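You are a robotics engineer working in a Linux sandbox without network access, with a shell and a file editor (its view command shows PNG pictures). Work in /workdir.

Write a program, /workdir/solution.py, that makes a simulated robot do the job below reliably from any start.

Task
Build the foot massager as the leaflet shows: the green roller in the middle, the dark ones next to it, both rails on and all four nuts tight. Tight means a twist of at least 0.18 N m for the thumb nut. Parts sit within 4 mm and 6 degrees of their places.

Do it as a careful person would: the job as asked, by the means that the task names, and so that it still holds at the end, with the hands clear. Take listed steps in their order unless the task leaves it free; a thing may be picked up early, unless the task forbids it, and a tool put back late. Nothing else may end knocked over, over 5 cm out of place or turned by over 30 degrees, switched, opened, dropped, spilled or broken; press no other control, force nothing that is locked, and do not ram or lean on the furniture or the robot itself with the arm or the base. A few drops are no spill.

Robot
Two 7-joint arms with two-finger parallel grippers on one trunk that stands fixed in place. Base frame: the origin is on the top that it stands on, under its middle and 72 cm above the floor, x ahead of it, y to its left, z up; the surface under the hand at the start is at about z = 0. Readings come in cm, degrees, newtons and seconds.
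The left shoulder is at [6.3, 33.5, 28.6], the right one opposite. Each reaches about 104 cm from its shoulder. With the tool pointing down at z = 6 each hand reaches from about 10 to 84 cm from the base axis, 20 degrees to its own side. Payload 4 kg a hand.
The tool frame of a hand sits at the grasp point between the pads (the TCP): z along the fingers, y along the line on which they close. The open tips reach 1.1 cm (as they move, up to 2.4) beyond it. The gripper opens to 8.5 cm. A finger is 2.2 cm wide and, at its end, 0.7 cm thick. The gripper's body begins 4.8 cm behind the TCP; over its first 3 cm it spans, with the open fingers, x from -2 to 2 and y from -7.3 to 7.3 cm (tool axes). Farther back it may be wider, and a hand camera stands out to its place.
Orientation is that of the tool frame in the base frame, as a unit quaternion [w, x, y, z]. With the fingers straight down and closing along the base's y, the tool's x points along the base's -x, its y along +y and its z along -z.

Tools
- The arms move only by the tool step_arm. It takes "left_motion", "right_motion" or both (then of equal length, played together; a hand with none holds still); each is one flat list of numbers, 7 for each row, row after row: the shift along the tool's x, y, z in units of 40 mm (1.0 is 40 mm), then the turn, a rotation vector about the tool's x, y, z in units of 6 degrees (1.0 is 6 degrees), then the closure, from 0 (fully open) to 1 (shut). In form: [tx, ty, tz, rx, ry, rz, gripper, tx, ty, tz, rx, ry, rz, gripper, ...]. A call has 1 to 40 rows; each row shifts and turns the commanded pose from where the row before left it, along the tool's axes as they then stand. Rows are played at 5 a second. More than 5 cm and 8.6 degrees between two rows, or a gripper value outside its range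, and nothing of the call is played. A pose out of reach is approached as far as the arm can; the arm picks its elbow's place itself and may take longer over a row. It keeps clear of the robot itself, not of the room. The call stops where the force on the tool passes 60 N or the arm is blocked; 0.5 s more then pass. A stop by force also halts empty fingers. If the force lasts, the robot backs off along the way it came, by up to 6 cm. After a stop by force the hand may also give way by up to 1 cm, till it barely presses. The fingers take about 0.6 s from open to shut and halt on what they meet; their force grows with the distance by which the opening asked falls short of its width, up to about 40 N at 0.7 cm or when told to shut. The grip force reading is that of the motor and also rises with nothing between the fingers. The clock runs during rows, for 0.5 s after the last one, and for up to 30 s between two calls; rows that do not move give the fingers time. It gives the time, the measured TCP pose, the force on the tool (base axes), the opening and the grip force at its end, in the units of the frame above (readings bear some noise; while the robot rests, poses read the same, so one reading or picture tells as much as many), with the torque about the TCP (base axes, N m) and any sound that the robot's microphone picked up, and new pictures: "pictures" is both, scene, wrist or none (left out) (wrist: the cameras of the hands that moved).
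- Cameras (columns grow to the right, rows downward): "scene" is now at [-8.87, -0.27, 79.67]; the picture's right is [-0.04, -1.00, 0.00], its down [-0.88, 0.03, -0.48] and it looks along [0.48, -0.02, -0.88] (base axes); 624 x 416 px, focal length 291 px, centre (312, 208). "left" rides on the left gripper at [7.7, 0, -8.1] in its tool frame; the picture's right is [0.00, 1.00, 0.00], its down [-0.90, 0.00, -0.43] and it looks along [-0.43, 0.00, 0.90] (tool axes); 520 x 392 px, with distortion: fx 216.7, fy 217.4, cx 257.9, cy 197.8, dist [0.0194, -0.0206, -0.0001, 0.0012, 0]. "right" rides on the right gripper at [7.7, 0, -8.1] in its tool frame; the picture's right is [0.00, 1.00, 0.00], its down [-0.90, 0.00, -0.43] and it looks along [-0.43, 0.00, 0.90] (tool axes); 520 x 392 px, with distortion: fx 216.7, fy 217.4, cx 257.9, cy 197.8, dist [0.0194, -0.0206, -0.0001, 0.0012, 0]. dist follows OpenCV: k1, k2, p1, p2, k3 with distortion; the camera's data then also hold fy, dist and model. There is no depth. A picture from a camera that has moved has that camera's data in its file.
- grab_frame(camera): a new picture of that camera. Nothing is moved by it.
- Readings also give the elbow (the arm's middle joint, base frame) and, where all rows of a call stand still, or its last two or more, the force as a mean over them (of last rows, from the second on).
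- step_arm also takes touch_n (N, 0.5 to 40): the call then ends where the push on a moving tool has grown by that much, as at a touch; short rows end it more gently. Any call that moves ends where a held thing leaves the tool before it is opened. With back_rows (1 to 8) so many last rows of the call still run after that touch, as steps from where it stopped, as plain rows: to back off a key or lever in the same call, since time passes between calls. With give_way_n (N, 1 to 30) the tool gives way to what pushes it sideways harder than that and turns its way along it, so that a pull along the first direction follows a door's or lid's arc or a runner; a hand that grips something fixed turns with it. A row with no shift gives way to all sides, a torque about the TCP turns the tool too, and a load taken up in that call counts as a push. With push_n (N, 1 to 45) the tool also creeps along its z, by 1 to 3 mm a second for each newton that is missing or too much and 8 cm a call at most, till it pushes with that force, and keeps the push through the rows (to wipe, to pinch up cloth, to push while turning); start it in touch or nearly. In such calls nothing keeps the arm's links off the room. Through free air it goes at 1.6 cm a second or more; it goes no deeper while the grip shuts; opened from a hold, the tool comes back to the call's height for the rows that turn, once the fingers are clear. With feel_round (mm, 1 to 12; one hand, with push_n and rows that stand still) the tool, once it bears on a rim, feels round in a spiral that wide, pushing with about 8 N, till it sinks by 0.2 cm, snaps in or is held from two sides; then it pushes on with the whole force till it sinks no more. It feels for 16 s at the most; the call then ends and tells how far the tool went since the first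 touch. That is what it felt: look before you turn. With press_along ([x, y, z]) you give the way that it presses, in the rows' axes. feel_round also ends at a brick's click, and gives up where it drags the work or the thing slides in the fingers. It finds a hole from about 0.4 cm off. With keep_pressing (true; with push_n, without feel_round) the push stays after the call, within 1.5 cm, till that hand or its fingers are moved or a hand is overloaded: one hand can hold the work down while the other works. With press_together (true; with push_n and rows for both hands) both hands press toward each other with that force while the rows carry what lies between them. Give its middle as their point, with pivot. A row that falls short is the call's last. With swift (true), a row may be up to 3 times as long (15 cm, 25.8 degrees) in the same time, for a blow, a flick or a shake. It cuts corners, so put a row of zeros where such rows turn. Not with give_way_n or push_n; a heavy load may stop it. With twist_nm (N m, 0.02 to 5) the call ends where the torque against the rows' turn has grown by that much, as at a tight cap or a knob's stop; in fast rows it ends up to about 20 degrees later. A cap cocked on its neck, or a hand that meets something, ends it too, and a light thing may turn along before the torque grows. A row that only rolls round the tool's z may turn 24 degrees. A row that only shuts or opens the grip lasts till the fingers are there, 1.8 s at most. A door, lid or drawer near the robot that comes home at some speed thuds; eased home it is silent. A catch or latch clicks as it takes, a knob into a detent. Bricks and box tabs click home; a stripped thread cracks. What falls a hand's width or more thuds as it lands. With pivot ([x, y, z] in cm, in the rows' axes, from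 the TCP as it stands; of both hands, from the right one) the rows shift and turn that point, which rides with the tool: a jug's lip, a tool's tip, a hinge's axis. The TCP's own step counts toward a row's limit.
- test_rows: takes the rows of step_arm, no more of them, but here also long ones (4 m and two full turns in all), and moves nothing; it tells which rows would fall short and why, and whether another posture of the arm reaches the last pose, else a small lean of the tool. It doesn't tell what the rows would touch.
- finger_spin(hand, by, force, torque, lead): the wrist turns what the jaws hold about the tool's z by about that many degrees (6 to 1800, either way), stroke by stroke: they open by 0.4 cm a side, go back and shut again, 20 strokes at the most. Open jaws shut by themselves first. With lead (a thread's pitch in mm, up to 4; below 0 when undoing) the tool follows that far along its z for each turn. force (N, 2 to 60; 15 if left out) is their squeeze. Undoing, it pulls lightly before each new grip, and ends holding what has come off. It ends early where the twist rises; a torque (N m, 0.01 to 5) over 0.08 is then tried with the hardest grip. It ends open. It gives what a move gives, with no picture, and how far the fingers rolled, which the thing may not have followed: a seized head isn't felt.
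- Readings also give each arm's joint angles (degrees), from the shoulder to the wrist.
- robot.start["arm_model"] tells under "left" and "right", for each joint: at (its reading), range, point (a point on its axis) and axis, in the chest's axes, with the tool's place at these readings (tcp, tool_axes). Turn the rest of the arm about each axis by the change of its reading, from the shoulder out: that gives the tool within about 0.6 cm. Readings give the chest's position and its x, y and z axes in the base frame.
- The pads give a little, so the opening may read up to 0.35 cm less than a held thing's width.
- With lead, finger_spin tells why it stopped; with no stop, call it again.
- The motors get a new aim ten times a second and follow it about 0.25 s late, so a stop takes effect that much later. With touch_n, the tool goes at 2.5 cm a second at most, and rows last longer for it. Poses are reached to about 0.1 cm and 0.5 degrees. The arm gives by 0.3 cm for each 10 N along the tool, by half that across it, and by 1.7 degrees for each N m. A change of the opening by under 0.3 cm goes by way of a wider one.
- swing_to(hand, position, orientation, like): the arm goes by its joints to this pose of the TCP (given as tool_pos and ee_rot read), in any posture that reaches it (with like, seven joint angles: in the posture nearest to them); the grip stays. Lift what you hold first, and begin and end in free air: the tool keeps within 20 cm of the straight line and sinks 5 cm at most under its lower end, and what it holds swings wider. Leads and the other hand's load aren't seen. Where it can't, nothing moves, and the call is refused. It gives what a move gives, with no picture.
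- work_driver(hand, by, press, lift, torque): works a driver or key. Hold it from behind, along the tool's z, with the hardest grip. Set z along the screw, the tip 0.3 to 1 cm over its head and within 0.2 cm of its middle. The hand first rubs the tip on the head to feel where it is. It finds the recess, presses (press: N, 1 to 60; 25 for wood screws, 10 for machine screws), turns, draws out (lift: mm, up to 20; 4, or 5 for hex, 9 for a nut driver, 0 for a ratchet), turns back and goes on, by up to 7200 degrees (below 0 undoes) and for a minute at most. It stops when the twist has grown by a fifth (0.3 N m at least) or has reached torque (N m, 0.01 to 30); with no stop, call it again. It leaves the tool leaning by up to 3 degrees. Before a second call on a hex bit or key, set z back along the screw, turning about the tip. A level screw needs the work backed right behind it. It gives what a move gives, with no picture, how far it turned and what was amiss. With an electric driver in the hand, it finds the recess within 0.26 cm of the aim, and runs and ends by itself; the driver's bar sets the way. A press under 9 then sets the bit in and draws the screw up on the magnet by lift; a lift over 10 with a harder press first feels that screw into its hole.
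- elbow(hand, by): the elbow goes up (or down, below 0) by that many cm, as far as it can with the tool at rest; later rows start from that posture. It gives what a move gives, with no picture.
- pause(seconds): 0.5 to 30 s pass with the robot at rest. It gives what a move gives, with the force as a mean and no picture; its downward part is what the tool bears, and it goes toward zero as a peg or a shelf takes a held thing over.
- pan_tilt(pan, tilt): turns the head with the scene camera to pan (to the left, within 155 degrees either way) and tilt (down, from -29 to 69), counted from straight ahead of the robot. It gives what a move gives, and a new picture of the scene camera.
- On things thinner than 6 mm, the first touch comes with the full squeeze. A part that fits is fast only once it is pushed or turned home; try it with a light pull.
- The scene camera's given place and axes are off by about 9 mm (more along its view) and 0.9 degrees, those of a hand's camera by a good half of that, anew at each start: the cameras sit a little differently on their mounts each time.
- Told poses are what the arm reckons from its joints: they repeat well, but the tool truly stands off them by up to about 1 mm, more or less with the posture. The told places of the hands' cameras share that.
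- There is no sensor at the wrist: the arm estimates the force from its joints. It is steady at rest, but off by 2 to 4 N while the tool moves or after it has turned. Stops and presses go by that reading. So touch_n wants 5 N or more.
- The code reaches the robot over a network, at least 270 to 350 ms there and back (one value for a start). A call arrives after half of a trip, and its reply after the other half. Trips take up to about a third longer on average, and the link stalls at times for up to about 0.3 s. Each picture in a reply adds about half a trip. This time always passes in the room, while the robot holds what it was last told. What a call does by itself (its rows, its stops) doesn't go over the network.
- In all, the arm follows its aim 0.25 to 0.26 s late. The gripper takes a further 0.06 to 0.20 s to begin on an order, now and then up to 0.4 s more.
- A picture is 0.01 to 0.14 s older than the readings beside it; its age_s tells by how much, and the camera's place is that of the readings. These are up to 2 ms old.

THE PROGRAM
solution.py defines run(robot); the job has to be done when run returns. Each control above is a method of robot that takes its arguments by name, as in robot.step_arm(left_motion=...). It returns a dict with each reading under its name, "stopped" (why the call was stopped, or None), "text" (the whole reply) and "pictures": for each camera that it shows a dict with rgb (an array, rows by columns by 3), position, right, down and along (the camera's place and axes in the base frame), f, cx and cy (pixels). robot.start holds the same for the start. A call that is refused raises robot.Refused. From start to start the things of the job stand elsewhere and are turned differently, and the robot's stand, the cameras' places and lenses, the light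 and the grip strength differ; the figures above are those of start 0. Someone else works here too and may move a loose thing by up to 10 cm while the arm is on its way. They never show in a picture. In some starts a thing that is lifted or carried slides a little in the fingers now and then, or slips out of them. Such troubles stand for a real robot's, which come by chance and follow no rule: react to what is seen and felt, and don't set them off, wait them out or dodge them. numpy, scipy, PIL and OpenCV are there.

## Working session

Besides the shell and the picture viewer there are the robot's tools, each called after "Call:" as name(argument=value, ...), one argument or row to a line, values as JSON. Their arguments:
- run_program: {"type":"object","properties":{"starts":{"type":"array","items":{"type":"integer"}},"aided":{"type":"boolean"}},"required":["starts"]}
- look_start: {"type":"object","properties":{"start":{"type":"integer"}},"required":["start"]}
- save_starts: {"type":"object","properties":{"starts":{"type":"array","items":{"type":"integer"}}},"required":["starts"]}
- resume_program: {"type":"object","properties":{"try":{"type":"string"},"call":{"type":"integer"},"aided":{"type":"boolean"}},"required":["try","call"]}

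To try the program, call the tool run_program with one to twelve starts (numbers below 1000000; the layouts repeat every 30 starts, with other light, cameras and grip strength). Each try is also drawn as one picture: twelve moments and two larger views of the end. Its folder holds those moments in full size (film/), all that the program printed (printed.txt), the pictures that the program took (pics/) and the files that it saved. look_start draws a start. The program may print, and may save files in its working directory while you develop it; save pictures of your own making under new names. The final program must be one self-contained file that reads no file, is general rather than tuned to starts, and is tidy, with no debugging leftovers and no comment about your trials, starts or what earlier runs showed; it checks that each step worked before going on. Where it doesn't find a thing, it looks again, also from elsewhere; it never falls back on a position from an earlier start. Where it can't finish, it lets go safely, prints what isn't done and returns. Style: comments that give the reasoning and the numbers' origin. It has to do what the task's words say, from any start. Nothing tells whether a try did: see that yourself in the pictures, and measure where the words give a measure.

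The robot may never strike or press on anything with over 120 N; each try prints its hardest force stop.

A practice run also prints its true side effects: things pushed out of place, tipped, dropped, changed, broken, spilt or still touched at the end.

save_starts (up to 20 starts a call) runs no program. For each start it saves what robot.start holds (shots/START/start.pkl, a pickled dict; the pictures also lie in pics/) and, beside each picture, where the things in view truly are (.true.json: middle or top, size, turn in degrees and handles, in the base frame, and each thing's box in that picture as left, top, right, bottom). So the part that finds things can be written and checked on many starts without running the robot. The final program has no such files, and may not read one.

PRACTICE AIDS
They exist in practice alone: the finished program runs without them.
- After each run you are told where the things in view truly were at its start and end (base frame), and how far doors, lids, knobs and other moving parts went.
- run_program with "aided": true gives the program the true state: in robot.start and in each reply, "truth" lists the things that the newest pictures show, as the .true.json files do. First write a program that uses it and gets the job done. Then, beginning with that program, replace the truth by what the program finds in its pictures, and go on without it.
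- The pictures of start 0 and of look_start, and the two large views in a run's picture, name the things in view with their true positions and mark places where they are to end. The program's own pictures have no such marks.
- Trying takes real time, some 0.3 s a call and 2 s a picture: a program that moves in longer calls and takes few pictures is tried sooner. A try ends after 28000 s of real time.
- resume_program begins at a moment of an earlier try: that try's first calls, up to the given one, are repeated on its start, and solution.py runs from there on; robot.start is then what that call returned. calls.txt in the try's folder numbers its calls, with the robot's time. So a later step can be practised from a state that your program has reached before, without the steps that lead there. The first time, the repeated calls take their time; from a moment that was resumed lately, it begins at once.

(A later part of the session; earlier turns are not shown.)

```bash
cd /workdir; cat dev/tail.py; cat dev/lg.sh dev/sum.sh
```

```text
# ======================= development logging (not part of the final program)
import pickle, time, traceback, builtins, functools, os
np.set_printoptions(precision=2, suppress=True, linewidth=200)
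LOG = open('log.txt', 'w'); JOINTS = open('joints.txt', 'w'); ST = {'t': 0, 'n': 0, 'truth': None, 'depth': 0}; VIEWS = []; T0 = time.time()
def log(*a): builtins.print('%4d %6.1f' % (ST['n'], ST['t']), ' ' * ST['depth'], *a, file=LOG, flush=True)
def print(*a): log('PRINT', *a); builtins.print('%.0f' % ST['t'], *a)
def fmt(a):
    if isinstance(a, np.ndarray) and a.shape == (4, 4):
        if a[2, 2] < -.3: f, l = facing_and_lean(a); return '<%.2f %.2f %.2f f%.1f l%.0f>' % (*a[:3, 3], f, norm(l))
        return '<%.2f %.2f %.2f h%.1f s%.1f>' % (*a[:3, 3], heading(a[:, 0]), slant(a))
    if isinstance(a, Arm): return a.name
    if isinstance(a, Plan): return '%.1f %s %s grip%s w%.1f gap%.2f' % (a.cost, a.arm.name, fmt(a.tool), six(a.grip @ inv(DOWN)).round(1), a.opening, a.gap)
    if isinstance(a, View): return 'v%d' % a.id
    if isinstance(a, (list, tuple)): return '[' + ' '.join(map(fmt, a)) + ']'
    if isinstance(a, (float, np.floating)): return '%.2f' % a
    if isinstance(a, Job): return ''
    if isinstance(a, dict): return ''
    if isinstance(a, (Frame, Rail, Turned, Hole)): return next((k for k, v in SHAPES.items() if v is a), 'frame')
    return str(a)
def near(name, p):
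    c = [t for t in ST['truth'] or [] if name in t['name'] and 'tray' not in t['name']]
    if not c: return ''
    t = min(c, key=lambda t: norm(t['centre'] - p)); return 'TRUE %s y%s t%s' % (t['centre'], t['yaw'], t['tilt'])
def trace(owner, name, enter=False, extra=None, brief=False):
    f = owner[name] if isinstance(owner, dict) else getattr(owner, name)
    @functools.wraps(f)
    def g(*a, **k):
        if enter: log('>', name, fmt(a), 'real %.0f cpu %.0f' % (time.time() - T0, time.process_time()))
        ST['depth'] += 1
        try: r = f(*a, **k)
        finally: ST['depth'] -= 1
        if extra or not enter: log(name, '' if enter else fmt([x for x in (a[:3] if brief else a) if not isinstance(x, np.ndarray)]), '->', fmt(r), extra(r, *a) if extra else '')
        return r
    if isinstance(owner, dict): owner[name] = g
    else: setattr(owner, name, g)
_vi = View.__init__
def _init(self, picture, tool, width, mount):
    _vi(self, picture, tool, width, mount); self.id = len(VIEWS)
    p = dict(picture); p['rgb'] = cv2.imencode('.png', picture['rgb'])[1]
    VIEWS.append(1); os.makedirs('views', exist_ok=True)
    pickle.dump({'pic': p, 'w': width, 'tool': tool, 'mount': mount.copy(), 'truth': ST['truth'], 'n': ST['n']}, open('views/%d.pkl' % self.id, 'wb'))
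View.__init__ = _init
G = globals()
trace(G, 'calibrate', extra=lambda r, v, f: str(v[0].mount))
trace(G, 'fit_loose', extra=lambda r, k, T, v, b: near(k, T[:3, 3]), brief=True)
trace(G, 'best_fit', brief=True)
_fit = fit
def fit(shape, prior, sigma, views, tries=4):
    r = _fit(shape, prior, sigma, views, tries); caller = traceback.extract_stack(limit=2)[0].name
    if caller in ('check_rail', 'mount_roller'): log(' fit', caller, fmt(views), six(inv(prior) @ r[0]), '%.2f' % r[1], near('rail' if isinstance(shape, Rail) else 'roller', r[0][:3, 3]))
    return r
for n in 'mount_roller mount_rail mount_nut shove_rollers survey put_down clear_up straighten tighten get_bearings check_rail gauge_nut lower drag skirt_frame'.split():
    if hasattr(Job, n): trace(Job, n, True)
trace(Job, 'plan'); trace(Job, 'search_frame', extra=lambda r, j, *a: fmt(j.frame)); trace(Job, 'nut_height', extra=lambda r, j, a, s: near('nut', j.nut_pose(s)[:3, 3])); trace(Job, 'free_spot')
trace(Job, 'fit_frame', extra=lambda r, *a: near('frame', r[0][:3, 3]))
trace(Job, 'see_load', extra=lambda r, j, a, v: 'in tool %s ' % six(inv(DOWN @ a.grip)) + near(a.load, (v.tool @ inv(a.grip))[:3, 3]))
trace(Job, 'feel', extra=lambda r, j, a, g, *x: fmt(g) + ' at ' + fmt(a.measured))
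trace(Job, 'height_over'); trace(Job, 'set_fingers', extra=lambda r, j, a, w: a.opening)
trace(Job, 'search_parts', extra=lambda r, j, *a: ' '.join(k + fmt(v) for k, v in j.loose.items() if v) + ' trays ' + fmt(list(j.trays.values())) + ' leaflet ' + fmt(j.leaflet))
_untwist = Job.untwist
def _keep(self):
    os.makedirs('state', exist_ok=True)
    pickle.dump(({k: v for k, v in self.__dict__.items() if k not in ('robot', 'arms', 'attempt', 'failures')}, [a.__dict__ for a in self.arms]), open('state/%d.pkl' % ST['n'], 'wb'))
    if self.leaflet is not None or self.trays: log('STATE')
    _untwist(self)
Job.untwist = _keep
class Proxy:
    def __init__(self, robot): self._r = robot; self.start = robot.start; self.Refused = robot.Refused
    def __getattr__(self, name):
        def call(**k):
            try: r = getattr(self._r, name)(**k)
            except self._r.Refused as e: log('REFUSED', name, e); raise
            ST['n'] += 1; ST['t'] = r.get('clock', ST['t']); ST['truth'] = r.get('truth') or ST['truth']
            odd = {a: b for a, b in r.items() if not a.startswith(('left_', 'right_', 'chest', 'head')) and 'joints allow' not in a and a not in ('text', 'clock', 'pictures', 'truth', 'stopped')}
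            builtins.print(ST['n'], name, *[(r.get(h + '_tool_pos'), r.get(h + '_joint angles'), r.get(h + '_gripper_width'), r.get(h + '_contact_force')) for h in ('left', 'right') if h + '_motion' in k or k.get('hand') == h], r['stopped'], file=JOINTS, flush=True)
            odd = {a: b for a, b in odd.items() if 'changed by as much' not in a + str(b) and not ('touch_n' in k and a.startswith('stopped in row'))}
            if name != 'step_arm' or odd or (r['stopped'] and 'touch_n' not in k):
                h = k.get('hand') or ('left' if 'left_motion' in k else 'right')
                log('CALL', name, {a: b for a, b in k.items() if 'motion' not in a}, r['stopped'], odd, r.get(h + '_tool_pos'), r.get(h + '_joint angles'), r.get(h + '_gripper_width'))
            return r
        return call
_run = run
def run(robot):
    cv2.setNumThreads(1)
    try: G.get('experiment', _run)(Proxy(robot))
    except Exception: log(traceback.format_exc()); builtins.print(traceback.format_exc()[-600:])
    log('END real %.0f cpu %.0f' % (time.time() - T0, time.process_time()))
#!/bin/bash
# lg.sh RUN_startS from to
grep -v "best_fit\|search_parts\|search_frame\|swing_to" /workdir/runs/$1/log.txt | awk -v a=$2 -v b=$3 '$2>=a&&$2<=b' | cut -c1-${4:-210}
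#!/bin/bash
# summary of a run's logs
for d in /workdir/runs/$1_start*; do echo "== $(basename $d) $(tail -n1 $d/log.txt)"; grep "height_over\|> mount_\|feel_round\|nut_height\|> straighten\|check_rail \[v\|> put_down\|> survey\|PRINT\|> shove" $d/log.txt | awk '{ if ($3==">") printf "|%d %s: ", $2, substr($4,1,12); else if ($3=="CALL") printf "FR "; else if ($3=="PRINT") printf "!! "; else if ($3=="fit") { match($0, /\] \[[^]]*\]/); split(substr($0,RSTART+3,RLENGTH-4),a," "); printf "[z%s p%s] ", a[3], a[5] } else if ($3=="nut_height") printf "NH%s ", $9; else if ($NF!=last) printf "%s ", $NF; last=$NF }' | sed 's/mount_//g; s/straighten: /S /g; s/shove_roller: /sh /g'; echo; done
```

```bash
cd /workdir; for s in 227 228 229; do echo == $s; grep -n -A16 "did not close" runs/034_start$s/log.txt | grep "search_parts\|fit_loose\|survey" | cut -c1-260; done; dev/sum.sh 034 | cut -c1-900
```

```text
== 227
213- 192  709.4   > survey [ nut] real 995 cpu 130
215- 193  714.3    search_parts [ [v62 v63] [nut] [0]] -> None nut[<25.31 -33.83 1.33 h0.0 s0.7> <21.08 30.99 1.45 h-0.0 s0.5>] trays [<31.00 -31.50 0.00 h0.0 s0.0> <31.00 31.50 0.00 h0.0 s0.0>] leaflet <46.00 0.00 0.00 h0.0 s0.0>
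216- 193  714.3    search_parts [ [v62 v63] [jade ribbed toothed rail]] -> None nut[<25.31 -33.83 1.33 h0.0 s0.7> <21.08 30.99 1.45 h-0.0 s0.5>] trays [<31.00 -31.50 0.00 h0.0 s0.0> <31.00 31.50 0.00 h0.0 s0.0>] leaflet <46.00 0.00 0.00 h0.0 s0.0>
217- 194  722.4    search_parts [ [v64 v65] [nut] [0 4]] -> None nut[<25.31 -33.83 1.33 h0.0 s0.7> <21.08 30.99 1.45 h-0.0 s0.5>] trays [<31.00 -31.50 0.00 h0.0 s0.0> <31.00 31.50 0.00 h0.0 s0.0>] leaflet <46.00 0.00 0.00 h0.0 s0.0>
218- 194  722.4    search_parts [ [v64 v65] [jade ribbed toothed rail]] -> None nut[<25.31 -33.83 1.33 h0.0 s0.7> <21.08 30.99 1.45 h-0.0 s0.5>] trays [<31.00 -31.50 0.00 h0.0 s0.0> <31.00 31.50 0.00 h0.0 s0.0>] leaflet <46.00 0.00 0.00 h0.0 s0.0>
219- 195  725.9    search_parts [ [v66 v67] [nut] [0]] -> None nut[<25.31 -33.83 1.33 h0.0 s0.7> <21.08 30.99 1.45 h-0.0 s0.5> <20.32 -37.87 1.35 h0.0 s0.2>] trays [<31.00 -31.50 0.00 h0.0 s0.0> <31.00 31.50 0.00 h0.0 s0.0>] leaflet <46.00 0.00 0.00 h0.0 s0.0>
220- 195  725.9    search_parts [ [v66 v67] [jade ribbed toothed rail]] -> None nut[<25.31 -33.83 1.33 h0.0 s0.7> <21.08 30.99 1.45 h-0.0 s0.5> <20.32 -37.87 1.35 h0.0 s0.2>] trays [<31.00 -31.50 0.00 h0.0 s0.0> <31.00 31.50 0.00 h0.0 s0.0>] leaflet <46.00 0.0
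== 228
214- 193  675.1   > survey [ nut] real 951 cpu 96
216- 194  677.9    search_parts [ [v62 v63] [nut] [0]] -> None nut[<24.94 20.58 1.24 h0.0 s2.5> <24.82 -30.01 1.40 h-0.0 s0.3>] trays [<36.00 -31.50 0.00 h0.0 s0.0> <36.00 31.50 0.00 h0.0 s0.0>] leaflet <51.75 1.25 0.00 h0.0 s0.0>
217- 194  677.9    search_parts [ [v62 v63] [jade ribbed toothed rail]] -> None nut[<24.94 20.58 1.24 h0.0 s2.5> <24.82 -30.01 1.40 h-0.0 s0.3>] trays [<36.00 -31.50 0.00 h0.0 s0.0> <36.00 31.50 0.00 h0.0 s0.0>] leaflet <51.75 1.25 0.00 h0.0 s0.0>
218- 195  685.0    search_parts [ [v64 v65] [nut] [0 4]] -> None nut[<24.94 20.58 1.24 h0.0 s2.5> <24.82 -30.01 1.40 h-0.0 s0.3> <25.88 31.09 1.31 h0.0 s2.8>] trays [<36.00 -31.50 0.00 h0.0 s0.0> <36.00 31.50 0.00 h0.0 s0.0>] leaflet <51.75 1.25 0.00 h0.0 s0.0
219- 195  685.0    search_parts [ [v64 v65] [jade ribbed toothed rail]] -> None nut[<24.94 20.58 1.24 h0.0 s2.5> <24.82 -30.01 1.40 h-0.0 s0.3> <25.88 31.09 1.31 h0.0 s2.8>] trays [<36.00 -31.50 0.00 h0.0 s0.0> <36.00 31.50 0.00 h0.0 s0.0>] leaflet <51.75 1.25
224- 198  698.8   fit_loose [nut [v66 v67]] -> <26.03 30.94 1.48 h-0.0 s0.0> 
== 229
285- 253 1178.0   > survey [ nut] real 1525 cpu 101
287- 254 1182.7    search_parts [ [v72 v73] [nut] [0]] -> None nut[<29.09 21.92 1.50 h-0.0 s0.8>] trays [<36.25 -31.25 0.00 h0.0 s0.0> <36.00 31.75 0.00 h0.0 s0.0>] leaflet <52.50 0.25 0.00 h0.0 s0.0>
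288- 254 1182.7    search_parts [ [v72 v73] [jade ribbed toothed rail]] -> None nut[<29.09 21.92 1.50 h-0.0 s0.8>] trays [<36.25 -31.25 0.00 h0.0 s0.0> <36.00 31.75 0.00 h0.0 s0.0>] leaflet <52.50 0.25 0.00 h0.0 s0.0>
291- 256 1195.0   fit_loose [nut [v74 v75]] -> <29.00 21.85 1.49 h0.0 s0.0> 
== 034_start213  318 1563.0  END real 2211 cpu 179
|50 roller: 0.08 |103 roller: 0.08 |140 roller: 0.05 |172 roller: -0.07 |206 roller: !! |232 S |238 roller: |238 survey: !! |279 roller: |279 survey: 0.61 -0.14 |361 rail: 1.29 [z-0.01 p0.06] |406 rail: |406 sh 1.18 [z-0.05 p-0.] |562 nut: |562 survey: 0.27 1.22 FR 0.58 |636 S NH-0.01 |839 nut: 0.15 0.56 NH-0.00 |1079 S |1090 nut: -0.02 0.60 NH-0.00 |1325 nut: 0.02 0.57 NH0.01 !! 
== 034_start219  269 1355.7  END real 1846 cpu 88
|49 roller: 0.15 |100 roller: 0.09 |135 S |141 roller: 0.06 |170 roller: -0.03 |201 roller: -0.01 |233 rail: 1.14 [z-0.03 p0.1] |277 rail: |277 sh 1.16 [z0.02 p-0.09] |393 nut: 0.12 0.55 NH-0.04 |629 nut: 0.02 0.61 NH-0.02 |865 nut: -0.07 1.19 FR 0.58 NH-0.05 |1105 S |1115 nut: 0.04 0.61 NH-0.02 !! 
== 034_start221  297 1463.8  END real 1956 cpu 133
|47 roller: 0.11 |100 roller: 0.09 |135 roller: !! |159 S |164 roller: |164 survey: 0.09 |218 roller: 0.03 |247 roller: -0.01 |281 rail: 1.13 [z0. p-0.05] |323 rail: |323 sh 1.14 [z-0.05 p-0.16] |451 nut: |451 survey: 0.03 0.60 |514 S NH-0.03 |725 S |735 nut: -0.02 0.57 NH-0.03 |969 nut: 0.08 0.22 1.16 FR 0.57 NH-0.05 |1211 nut: 0.03 0.61 NH-0.02 !! 
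== 034_start224  269 1378.4  END real 1919 cpu 98
|16 S |65 roller: 0.11 |117 roller: 0.12 |151 roller: 0.06 |186 roller: -0.02 |216 roller: -0.02 |249 rail: 1.23 [z0.01 p0.16] |301 rail: |301 sh 1.20 [z-0.06 p-0.07] |424 nut: -0.00 0.53 NH-0.06 |663 nut: -0.04 0.58 NH-0.01 |897 S |906 nut: 0.05 0.65 NH-0.05 |1142 nut: 0.09 0.58 NH-0.04 !! 
== 034_start225  273 1414.6  END real 2005 cpu 114
|6 S |55 S |83 roller: 0.09 |114 roller: 0.09 |148 roller: 0.06 |183 roller: -0.05 |213 roller: -0.04 |246 rail: 1.20 [z-0.04 p0.13] |292 rail: |292 sh 1.23 [z-0.06 p0.12] |433 nut: -0.01 0.55 NH-0.04 |673 S |683 nut: 0.00 0.65 NH-0.05 |908 S |917 nut: -0.12 1.12 FR 0.57 NH-0.01 |1175 nut: 0.03 0.64 NH-0.01 !! 
== 034_start227  287 1458.4  END real 1998 cpu 154
|45 roller: 0.10 |100 roller: 0.11 |135 roller: 0.08 |167 roller: -0.08 |214 roller: 2.25 -0.21 |272 S |278 rail: 1.26 [z-0.01 p0.01] |321 rail: |321 sh 1.19 [z-0.06 p0.03] |432 nut: |432 survey: 0.06 0.59 NH-0.04 |685 nut: !! |709 nut: |709 survey: -0.03 0.62 NH-0.03 |971 nut: 0.06 0.58 NH-0.04 |1199 S |1207 nut: 0.20 1.13 FR 0.62 NH-0.02 !! 
== 034_start228  284 1400.2  END real 1927 cpu 118
|49 roller: 0.12 |100 roller: 0.09 |135 roller: 0.08 |167 roller: -0.03 |198 roller: 0.01 |231 rail: 1.20 |270 S [z0.03 p0.01] |281 rail: |281 sh 1.18 [z-0.09 p-0.12] |398 nut: |398 survey: 0.02 0.58 NH-0.02 |647 S |657 nut: !! |675 nut: |675 survey: 0.09 0.57 NH-0.05 |915 S |924 nut: 0.03 0.59 NH-0.01 |1151 nut: -0.02 0.58 NH-0.04 !! 
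== 034_start229  284 1422.7  END real 1848 cpu 111
|50 S |79 roller: 0.08 |111 roller: 0.13 |146 S |153 roller: 0.08 |184 roller: -0.03 |215 roller: -0.11 |248 rail: 1.15 [z0.01 p0.09] |295 rail: |295 sh 1.21 [z-0.12 p0.03] |433 nut: -0.19 0.61 NH0.03 |671 nut: 0.04 0.65 NH-0.05 |905 S |918 nut: 0.01 0.63 NH-0.04 |1146 S |1158 nut: !! |1178 nut: |1178 survey: 0.11 0.60 NH-0.03 !! 
== 034_start230  274 1380.0  END real 1909 cpu 104
|46 roller: 0.10 |102 roller: 0.10 |138 roller: 0.09 |171 roller: -0.02 |200 roller: -0.03 |232 rail: 1.17 |270 S [z0.03 p-0.] |281 rail: |281 sh 1.24 [z-0.03 p-0.09] |405 nut: 0.05 0.61 NH-0.03 |645 S |656 nut: 0.06 0.58 NH-0.04 |892 nut: 0.12 0.60 NH-0.01 |1129 S |1139 nut: 0.01 0.60 NH-0.01 !! 
== 034_start231  269 1389.5  END real 1874 cpu 104
|47 S |76 roller: 0.07 |107 roller: 0.11 |143 roller: 0.07 |177 roller: -0.04 |208 roller: -0.05 |240 rail: 1.18 [z0.02 p-0.07] |294 rail: |294 sh 1.16 [z-0.07 p0.07] |417 nut: |417 survey: 0.02 0.56 NH-0.06 |670 nut: 0.02 0.63 NH-0.01 |914 nut: 0.14 0.58 NH-0.02 |1150 nut: 0.06 0.61 NH-0.03 !! 
== 034_start232  299 1524.4  END real 2138 cpu 146
|16 S |66 roller: 0.07 |117 roller: 0.05 |152 roller: 0.07 |187 roller: 0.02 |219 roller: -0.05 |254 rail: 1.13 [z-0.03 p0.06] |310 rail: |310 sh 1.13 [z-0.1 p-0.02] |466 nut: |466 survey: -0.03 0.56 NH-0.05 |726 nut: -0.00 0.55 NH-0.04 |966 nut: 0.11 0.57 NH-0.00 |1200 S |1211 nut: !! |1231 nut: |1231 survey: 0.01 0.61 NH-0.00 !! 
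== 034_start233  274 1398.8  END real 1938 cpu 120
|49 roller: 0.09 |99 roller: 0.07 |135 roller: 0.06 |168 roller: -0.07 |201 roller: -0.03 |235 rail: 1.24 [z-0. p0.] |278 rail: |278 sh 1.21 [z-0.09 p-0.13] |392 nut: |392 survey: 0.36 0.55 NH-0.03 |647 S |660 nut: -0.01 0.62 NH-0.02 |888 S |897 nut: -0.04 0.59 NH0.03 |1138 nut: 0.04 1.17 FR 0.56 NH0.02 !! 
```

```bash
cd /workdir; ./build.sh final; awk 'length>120' solution.py | wc -l; cat src/a_core.py src/b_shapes.py src/c_view.py
```

```text
1714 solution.py
0
"""Builds the foot massager: five rollers, two rails and four thumb nuts on the wooden frame.

The hand cameras do all the seeing, and each is first calibrated on the frame. A part is found by
colour and outline in a top view of the table, and located by fitting its outline to close pictures.
It is carried to just above its place, where one picture shows both, and is then felt home.
Each step ends with a check. After a mishap the hands are emptied, the table is looked over again
and that step is started over.
"""

import collections
import copy
import itertools

import cv2
import numpy as np
from scipy import ndimage, signal
from scipy.spatial.transform import Rotation

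# ---------------------------------------------------------------- poses
# Lengths are in cm and angles in degrees. A pose is a 4 x 4 matrix.

inv = np.linalg.inv
norm = np.linalg.norm
UP = np.array([0., 0., 1.])


def pose(x=0., y=0., z=0., rx=0., ry=0., rz=0.):
    """A shift and a turn, the turn as a rotation vector."""
    T = np.eye(4)
    T[:3, :3] = cv2.Rodrigues(np.radians([rx, ry, rz]))[0]
    T[:3, 3] = x, y, z
    return T


def six(T):
    """The six numbers that pose() takes."""
    return np.r_[T[:3, 3], Rotation.from_matrix(T[:3, :3]).as_rotvec(degrees=True)]


def apply(T, points):
    return np.asarray(points, float) @ T[:3, :3].T + T[:3, 3]


def wrap(angle):
    return (angle + 180) % 360 - 180


def heading(v):
    return np.degrees(np.arctan2(v[1], v[0]))


def unit(v):
    return v / (norm(v, axis=-1, keepdims=True) + 1e-12)


def corners(box):
    """The corners of a box, which is given as (x0, x1, y0, y1, z0, z1)."""
    return np.array(list(itertools.product(box[:2], box[2:4], box[4:])), float)


# ---------------------------------------------------------------- the hand

OPEN = 8.5


def tip(width):
    """How far the finger tips reach beyond the TCP: they swing on links 5.75 long."""
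    return np.sqrt(5.75 ** 2 - (3.7 - (OPEN - width) / 2) ** 2) - 3.3


def finger_boxes(width):
    """Pad, its thicker back and the links of the finger on the tool's +y side."""
    h, t = width / 2, tip(width)
    return [(-1.1, 1.1, h, h + .75, t - 3.9, t),
            (-.8, .8, h, h + 1.35, t - 4.3, t - .7),
            (-2, 2, h, h + 3.3, t - 7, t - 4.2)]


# ---------------------------------------------------------------- the things
# All sizes were measured on the kit. Each thing has its own axes: x along its length, z up.
# outline(eye) gives points on the edges that a camera at `eye` sees, and their directions.

PITCH = 5.6                # between the frame's slots
WALL_TOP = 4.8
STUD_X, STUD_Y, STUD_TOP = 8.4, 7.4, 6.9
AXLE_Z = 4.0               # a seated roller's axis
RAIL_Z = 5.25              # a seated rail's middle
NUT_Z = 6.6                # a tight nut's middle


def line(a, b, step=.5):
    a, b = np.array(a, float), np.array(b, float)
    n = max(1, round(norm(b - a) / step))
    return a + np.outer((np.arange(n) + .5) / n, b - a), np.tile(unit(b - a), (n, 1))


def circle(centre, radius, count):
    a = np.arange(count) * 2 * np.pi / count
    c, s = np.cos(a), np.sin(a)
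    return centre + radius * np.c_[c, s, 0 * a], np.c_[-s, c, 0 * a]


def rectangle(x0, x1, y0, y1, z, step=.5, trim=.2):
    """The four sides, without the corners, which are rounded."""
    return ([line([x0 + trim, y, z], [x1 - trim, y, z], step) for y in (y0, y1)]
            + [line([x, y0 + trim, z], [x, y1 - trim, z], step / 2) for x in (x0, x1)])


def joined(pieces):
    return np.vstack([p for p, _ in pieces]), np.vstack([d for _, d in pieces])


def stud_outline(x, y, eye, z0):
    across = unit(np.cross(UP, eye - [x, y, 0])) * .3
    return [line([x, y, z0 + .1] + s * across, [x, y, STUD_TOP - .25] + s * across, .2) for s in (-1, 1)]


class Frame:
    """The frame, with the rails that are on it (by the side, +1 or -1, of their wall)."""

    def __init__(self, rails=(), nuts=()):
        self.rails, self.nuts = rails, nuts

    def outline(self, eye):
        # The slots' chamfered mouths, 1.14 wide, cut each wall's top into six pieces.
        cuts = [-13.4] + [k * PITCH + s * .57 for k in range(-2, 3) for s in (-1, 1)] + [13.4]
        pieces = []
        for side in (-1, 1):
            if side in self.rails:
                P, D = Rail().outline(eye - [0, side * STUD_Y, RAIL_Z], holes=False)
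                pieces.append((P + [0, side * STUD_Y, RAIL_Z], D))
            else:
                for x0, x1 in zip(cuts[::2], cuts[1::2]):
                    pieces += rectangle(x0, x1, side * STUD_Y - .9, side * STUD_Y + .9, WALL_TOP, .7)
            for end in (-1, 1):
                if (end, side) not in self.nuts:
                    foot = WALL_TOP + .9 * (side in self.rails)
                    pieces += stud_outline(end * STUD_X, side * STUD_Y, eye, foot)
        return joined(pieces)


class Rail:
    """27 x 2 x 0.9, with a hole 0.72 wide for each stud. Its two faces look alike."""

    def outline(self, eye, holes=True):
        near, top = np.copysign([1, .45], eye[1:])
        aside, over = abs(eye[1:]) - [1, .45]           # how far the eye stands off a side and a face
        pieces = [line([-13.2, near, top], [13.2, near, top])]
        if over > .1 * aside:
            pieces = rectangle(-13.5, 13.5, -1, 1, top, .5, .3)
        if aside > .2 * over:
            pieces.append(line([-13.2, near, -top], [13.2, near, -top]))
        for end in (-1, 1):
            if over < .5 * aside:
                pieces.append(line([end * 13.5, .8 * near, -.35], [end * 13.5, .8 * near, .35], .15))
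            elif holes:
                pieces.append(circle([end * STUD_X, 0, top], .36, 28))
        return joined(pieces)


class Hole:
    """The mouth of a nut's hole, 0.8 wide. From close by it is far sharper than the fluted rim."""

    def outline(self, eye):
        return circle([0, 0, .9 * np.sign(eye[2])], .4, 32)


class Turned:
    """A body of revolution. Its profile is a list of (place along the axis, radius)."""

    def __init__(self, profile, axes, rings=()):
        self.profile, self.axes, self.rings = np.array(profile, float), np.array(axes, float), rings

    def outline(self, eye):
        eye = self.axes @ eye                           # from here on the axis is z
        z, r = self.profile.T
        rise, flare = np.diff(z), np.diff(r)
        pieces = []
        for k in range(len(z) - 1):
            # The two lines along which the view grazes this cone.
            graze = (r[k] + flare[k] / max(rise[k], 1e-6) * (eye[2] - z[k])) / norm(eye[:2])
            if rise[k] > 0 and abs(graze) < 1:
                for a in np.radians(heading(eye)) + np.array([-1, 1]) * np.arccos(graze):
                    pieces.append(line(*([r[i] * np.cos(a), r[i] * np.sin(a), z[i]] for i in (k, k + 1)), .25))
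            # A ridge is part of the outline where one of its two faces is turned away.
            if k and flare[k - 1] * rise[k] > flare[k] * rise[k - 1]:
                P, D = circle([0, 0, z[k]], r[k], int(8 + 16 * r[k]))
                outward, upward = P[:, :2] @ eye[:2] / r[k] - r[k], eye[2] - z[k]
                below, above = (rise[i] * outward > flare[i] * upward for i in (k - 1, k))
                pieces.append((P[below != above], D[below != above]))
        pieces += [circle([0, 0, height], radius, 16) for height, radius in self.rings]
        P, D = joined(pieces)
        ray = P[:, None] + np.arange(.1, 4, .1)[:, None] * unit(eye - P)[:, None]
        inside = ((norm(ray[..., :2], axis=2) < np.interp(ray[..., 2], z, r) - .02)
                  & (ray[..., 2] > z[0]) & (ray[..., 2] < z[-1]))
        seen = ~inside.any(1)
        return P[seen] @ self.axes, D[seen] @ self.axes


PIECES = {'jade': 5, 'ribbed': 16, 'toothed': 8}       # beads, ribs or wheels on a roller


def roller(count, piece):
    """A roller whose 12.8 long body repeats one piece, on a steel axle 0.6 thick and 16.2 long."""
    body = [(-6.4 + (k + u) * 12.8 / count, r) for k in range(count) for u, r in piece] + [(6.4, piece[0][1])]
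    axle = [(6.4, .3), (8.1, .3), (8.1, 0)]
    return Turned([(-x, r) for x, r in axle[::-1]] + body + axle, np.eye(3)[[1, 2, 0]])


SHAPES = {
    'jade': roller(PIECES['jade'], [(0, 1.15), (.15, 1.55), (.37, 1.76), (.63, 1.76), (.85, 1.55)]),
    'ribbed': roller(PIECES['ribbed'], [(0, 1.72), (.5, 1.45)]),
    'toothed': roller(PIECES['toothed'], [(0, 1.15), (.3, 1.8), (.7, 1.8)]),
    'rail': Rail(),
    # The nut's grip is fluted and 2.6 across, but its outline shows at the flutes' depth.
    'nut': Turned([(-.9, 0), (-.9, .75), (-.25, .75), (-.1, 1.14), (.75, 1.14), (.9, 1.07), (.9, 0)], np.eye(3),
                  rings=[(.9, 1.07), (.9, .38), (-.9, .73), (-.9, .34)]),
}


# ---------------------------------------------------------------- pictures

class View:
    """One picture of a hand camera. `mount` is that camera's error on its mount."""

    def __init__(self, picture, tool, width, mount):
        self.rgb = picture['rgb'].astype(np.float32)
        self.told = np.eye(4)
        axes = np.array([picture['right'], picture['down'], picture['along']]).T
        self.told[:3, :3] = Rotation.from_matrix(axes).as_matrix()
        self.told[:3, 3] = picture['position']
        self.tool, self.mount = tool, mount
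        self.focal = np.array([picture['f'], picture['fy']])
        self.centre = np.array([picture['cx'], picture['cy']])
        self.dist = picture['dist']
        # Brightness and two colour differences; brass on wood shows mainly in the latter.
        r, g, b = cv2.split(self.rgb)
        self.tones = np.dstack([(r + g + b) / 3, r - g, g - b])
        self.level = cv2.GaussianBlur(self.tones[..., 0], (0, 0), 4) + 20
        self.clear = np.zeros(self.level.shape, np.uint8)
        self.clear[4:-55, 4:-4] = 1                     # the gripper's body fills the last rows
        for side in (-1, 1):
            pad, back, link = (corners(box) for box in finger_boxes(width))
            root = corners((-2, 2, 0, 5, -7.5, -7.5))
            for points in (np.vstack([pad, back]), np.vstack([link, root])):
                self.hide(apply(self.tool, points * [1, side, 1]), 3 if mount.any() else 12)

    @property
    def camera(self):
        return self.told @ pose(*self.mount)

    def project(self, points):
        C = apply(inv(self.camera), points)
        x, y = (C[..., k] / np.maximum(C[..., 2], .3) for k in (0, 1))
        r2 = np.minimum(x * x + y * y, 3)               # the lens model holds inside the picture only
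        k1, k2, p1, p2, k3 = self.dist
        gain = 1 + r2 * (k1 + r2 * (k2 + r2 * k3))
        return np.stack([x * gain + 2 * p1 * x * y + p2 * (r2 + 2 * x * x),
                         y * gain + p1 * (r2 + 2 * y * y) + 2 * p2 * x * y], -1) * self.focal + self.centre

    def hide(self, points, margin=3):
        """Disregards what lies behind the hull of these points."""
        hull = cv2.convexHull(self.project(points).astype(np.int32))
        cv2.fillConvexPoly(self.clear, hull, 0)
        cv2.polylines(self.clear, [hull], True, 0, 2 * margin)

    def without(self, hulls):
        """A copy that disregards what lies behind each of these sets of points."""
        view = copy.copy(self)
        view.clear = self.clear.copy()
        for points in hulls:
            ahead = points[apply(inv(self.camera), points)[:, 2] > 4]
            if len(ahead) > 2:
                view.hide(ahead)
        return view

    def sees(self, pixels):
        return sample(self.clear, pixels, cv2.INTER_NEAREST) > 0

    def trace(self, shape, T):
        """The shape's outline points that are in sight, their pixels and the edges' normals there."""
        P, D = shape.outline(apply(inv(T), self.camera[:3, 3]))
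        pixels = self.project(apply(T, P))
        normals = unit(self.project(apply(T, P + .02 * D)) - pixels)[:, ::-1] * [1, -1]
        seen = self.sees(pixels)
        return P[seen], pixels[seen], normals[seen]

    def share_in_sight(self, shape, T):
        return len(self.trace(shape, T)[0]) / len(shape.outline(apply(inv(T), self.camera[:3, 3]))[0])

    def edges(self, shape, T, reach):
        """Looks across the outline, `reach` pixels each way, for the edge that is really there."""
        P, pixels, normals = self.trace(shape, T)
        steps = np.arange(-reach - 1.5, reach + 1.6, .25)
        across = pixels[:, None] + steps[:, None] * normals[:, None]
        along = (normals[:, ::-1] * [1, -1])[:, None]
        profile = sum(sample(self.tones, across + k * along, cv2.INTER_CUBIC) for k in (-1, 0, 1)) / 3
        slope = norm(ndimage.gaussian_filter1d(profile, 2, axis=1, order=1), axis=2) * 4
        slope /= sample(self.level, pixels)[:, None]
        inner = slope[:, 6:-6]
        peaks = (inner >= slope[:, 5:-7]) & (inner >= slope[:, 7:-5])
        merit = peaks * inner * np.exp(-.7 * (steps[6:-6] / reach) ** 2)
        rows, best = np.arange(len(P)), merit.argmax(1) + 6
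        a, b, c = (slope[rows, best + k] for k in (-1, 0, 1))
        offset = steps[best] + np.clip(.125 * (a - c) / np.minimum(a - 2 * b + c, -1e-9), -.2, .2)
        # A change of 1 % a pixel is grain or wood figure, one of 5 % is surely an edge.
        weight = np.clip((b - .01) / .04, 0, 1) * peaks.any(1)
        return P, pixels + offset[:, None] * normals, normals, weight

    def flow(self):
        return edge_field(self.tones, self.level, 1.2)


def sample(image, pixels, how=cv2.INTER_LINEAR):
    """The image at these pixels, and zero outside it."""
    shape = pixels.shape[:-1] + image.shape[2:]
    if pixels.size == 0:
        return np.zeros(shape, image.dtype)
    grid = pixels.astype(np.float32).reshape(len(pixels), -1, 2)
    return cv2.remap(image, grid, None, how).reshape(shape)


def edge_field(tones, level, blur):
    """Each pixel's edge as a complex number of twice its angle, so that dark-to-light and
    light-to-dark count alike and clutter cancels; its size levels off at 1."""
    tones = cv2.GaussianBlur(tones, (0, 0), .7)
    slope = (cv2.Sobel(tones, -1, 1, 0) + 1j * cv2.Sobel(tones, -1, 0, 1)) / (8 * level[..., None])
    field = (slope ** 2).sum(2) / ((abs(slope) ** 2).sum(2) + .04 ** 2)
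    return ndimage.gaussian_filter(field, blur).astype(np.complex64)


def misfit(view, T, edges):
    P, found, normals, _ = edges
    return ((view.project(apply(T, P)) - found) * normals).sum(1)


def descend(x, sigma, residuals, weights, scale):
    """Gauss-Newton steps on residuals in pixels, robust beyond `scale`, with x held to zero by sigma."""
    for _ in range(3):
        r = residuals(x)
        J = np.array([(residuals(x + 1e-3 * e) - r) / 1e-3 for e in np.eye(len(x))])
        # Neighbouring edge points share their errors, so each counts as one of a pixel's noise.
        Jw = J * weights / (1 + (r / scale) ** 2)
        x = x - np.linalg.solve(Jw @ J.T + np.diag(sigma ** -2.), Jw @ r + x / sigma ** 2)
    return x


def support(shape, T, views):
    """The share of the outline in sight that lies on real edges."""
    hits = []
    for view in views:
        edges = view.edges(shape, T, 2)
        hits.append(edges[3] * np.exp(-(misfit(view, T, edges) / 1.2) ** 2))
    hits = np.concatenate(hits)
    return hits.sum() / (len(hits) + 5)


def fit(shape, prior, sigma, views, tries=4):
    """The pose near `prior` whose outline fits the pictures best, and its support.
    sigma tells how far off the prior may be, along and about the shape's own axes."""
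    sigma = np.maximum(sigma, 1e-3)
    # Rate many poses roughly first: ribs and slots repeat, so there are false fits close by.
    guesses = np.random.default_rng(0).normal(size=(6000, 6)) * sigma
    guesses[0] = 0
    rating = -.003 * ((guesses / sigma) ** 2).sum(1)
    for view in views:
        P, pixels, normals = view.trace(shape, prior)
        if len(P) > 5:
            few = slice(None, None, 1 + len(P) // 200)
            J = np.array([view.project(apply(prior @ pose(*(.01 * e)), P[few])) - pixels[few] for e in np.eye(6)])
            field = (view.flow() * view.clear).astype(np.complex64)
            seen = sample(np.dstack([field.real, field.imag]), pixels[few] + np.tensordot(guesses, J / .01, 1))
            wanted = (normals[few] @ [1, 1j]) ** 2
            rating += (seen[..., 0] * wanted.real + seen[..., 1] * wanted.imag).mean(1) / len(views)
    results = []
    for _ in range(tries):
        x = guesses[rating.argmax()]
        rating[norm((guesses - x) / sigma, axis=1) < .8] = -9
        for reach in (4, 3, 2, 1.5):
            edges = [view.edges(shape, prior @ pose(*x), reach) for view in views]
            x = descend(x, sigma,
                        lambda x: np.concatenate([misfit(v, prior @ pose(*x), e) for v, e in zip(views, edges)]),
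                        np.concatenate([e[3] for e in edges]), reach / 3)
        share = support(shape, prior @ pose(*x), views)
        results.append((share - .003 * ((x / sigma) ** 2).sum(), share, prior @ pose(*x)))
    _, share, T = max(results, key=lambda result: result[0])
    return T, share


def calibrate(views, frame):
    """Finds the camera's error on its mount from pictures of the frame from several sides.
    The views share one `mount`, which is set. Returns the frame's pose and its support."""
    shape, mount = Frame(), views[0].mount
    places = [fit(shape, frame, [.6, .6, .5, 1, 1, 1.5], [view], 6)[0] for view in views]
    sigma = np.array([2, 2, .05, .1, .1, 3] + [.5] * 3 + [.8] * 3)
    x = np.r_[np.zeros(6), mount]

    def residuals(x):
        mount[:] = x[6:]
        return np.concatenate([misfit(v, frame @ pose(*x[:6]), e) for v, e in zip(views, edges)])

    for reach, scale in ((1.5, 5), (3, 1), (2, .6), (1.5, .5)):
        edges = [view.edges(shape, place, reach) for view, place in zip(views, places)]
        x = descend(x, sigma, residuals, np.concatenate([e[3] for e in edges]), scale)
        mount[:] = x[6:]
        places = [frame @ pose(*x[:6])] * len(views)
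    return places[0], support(shape, places[0], views)
```

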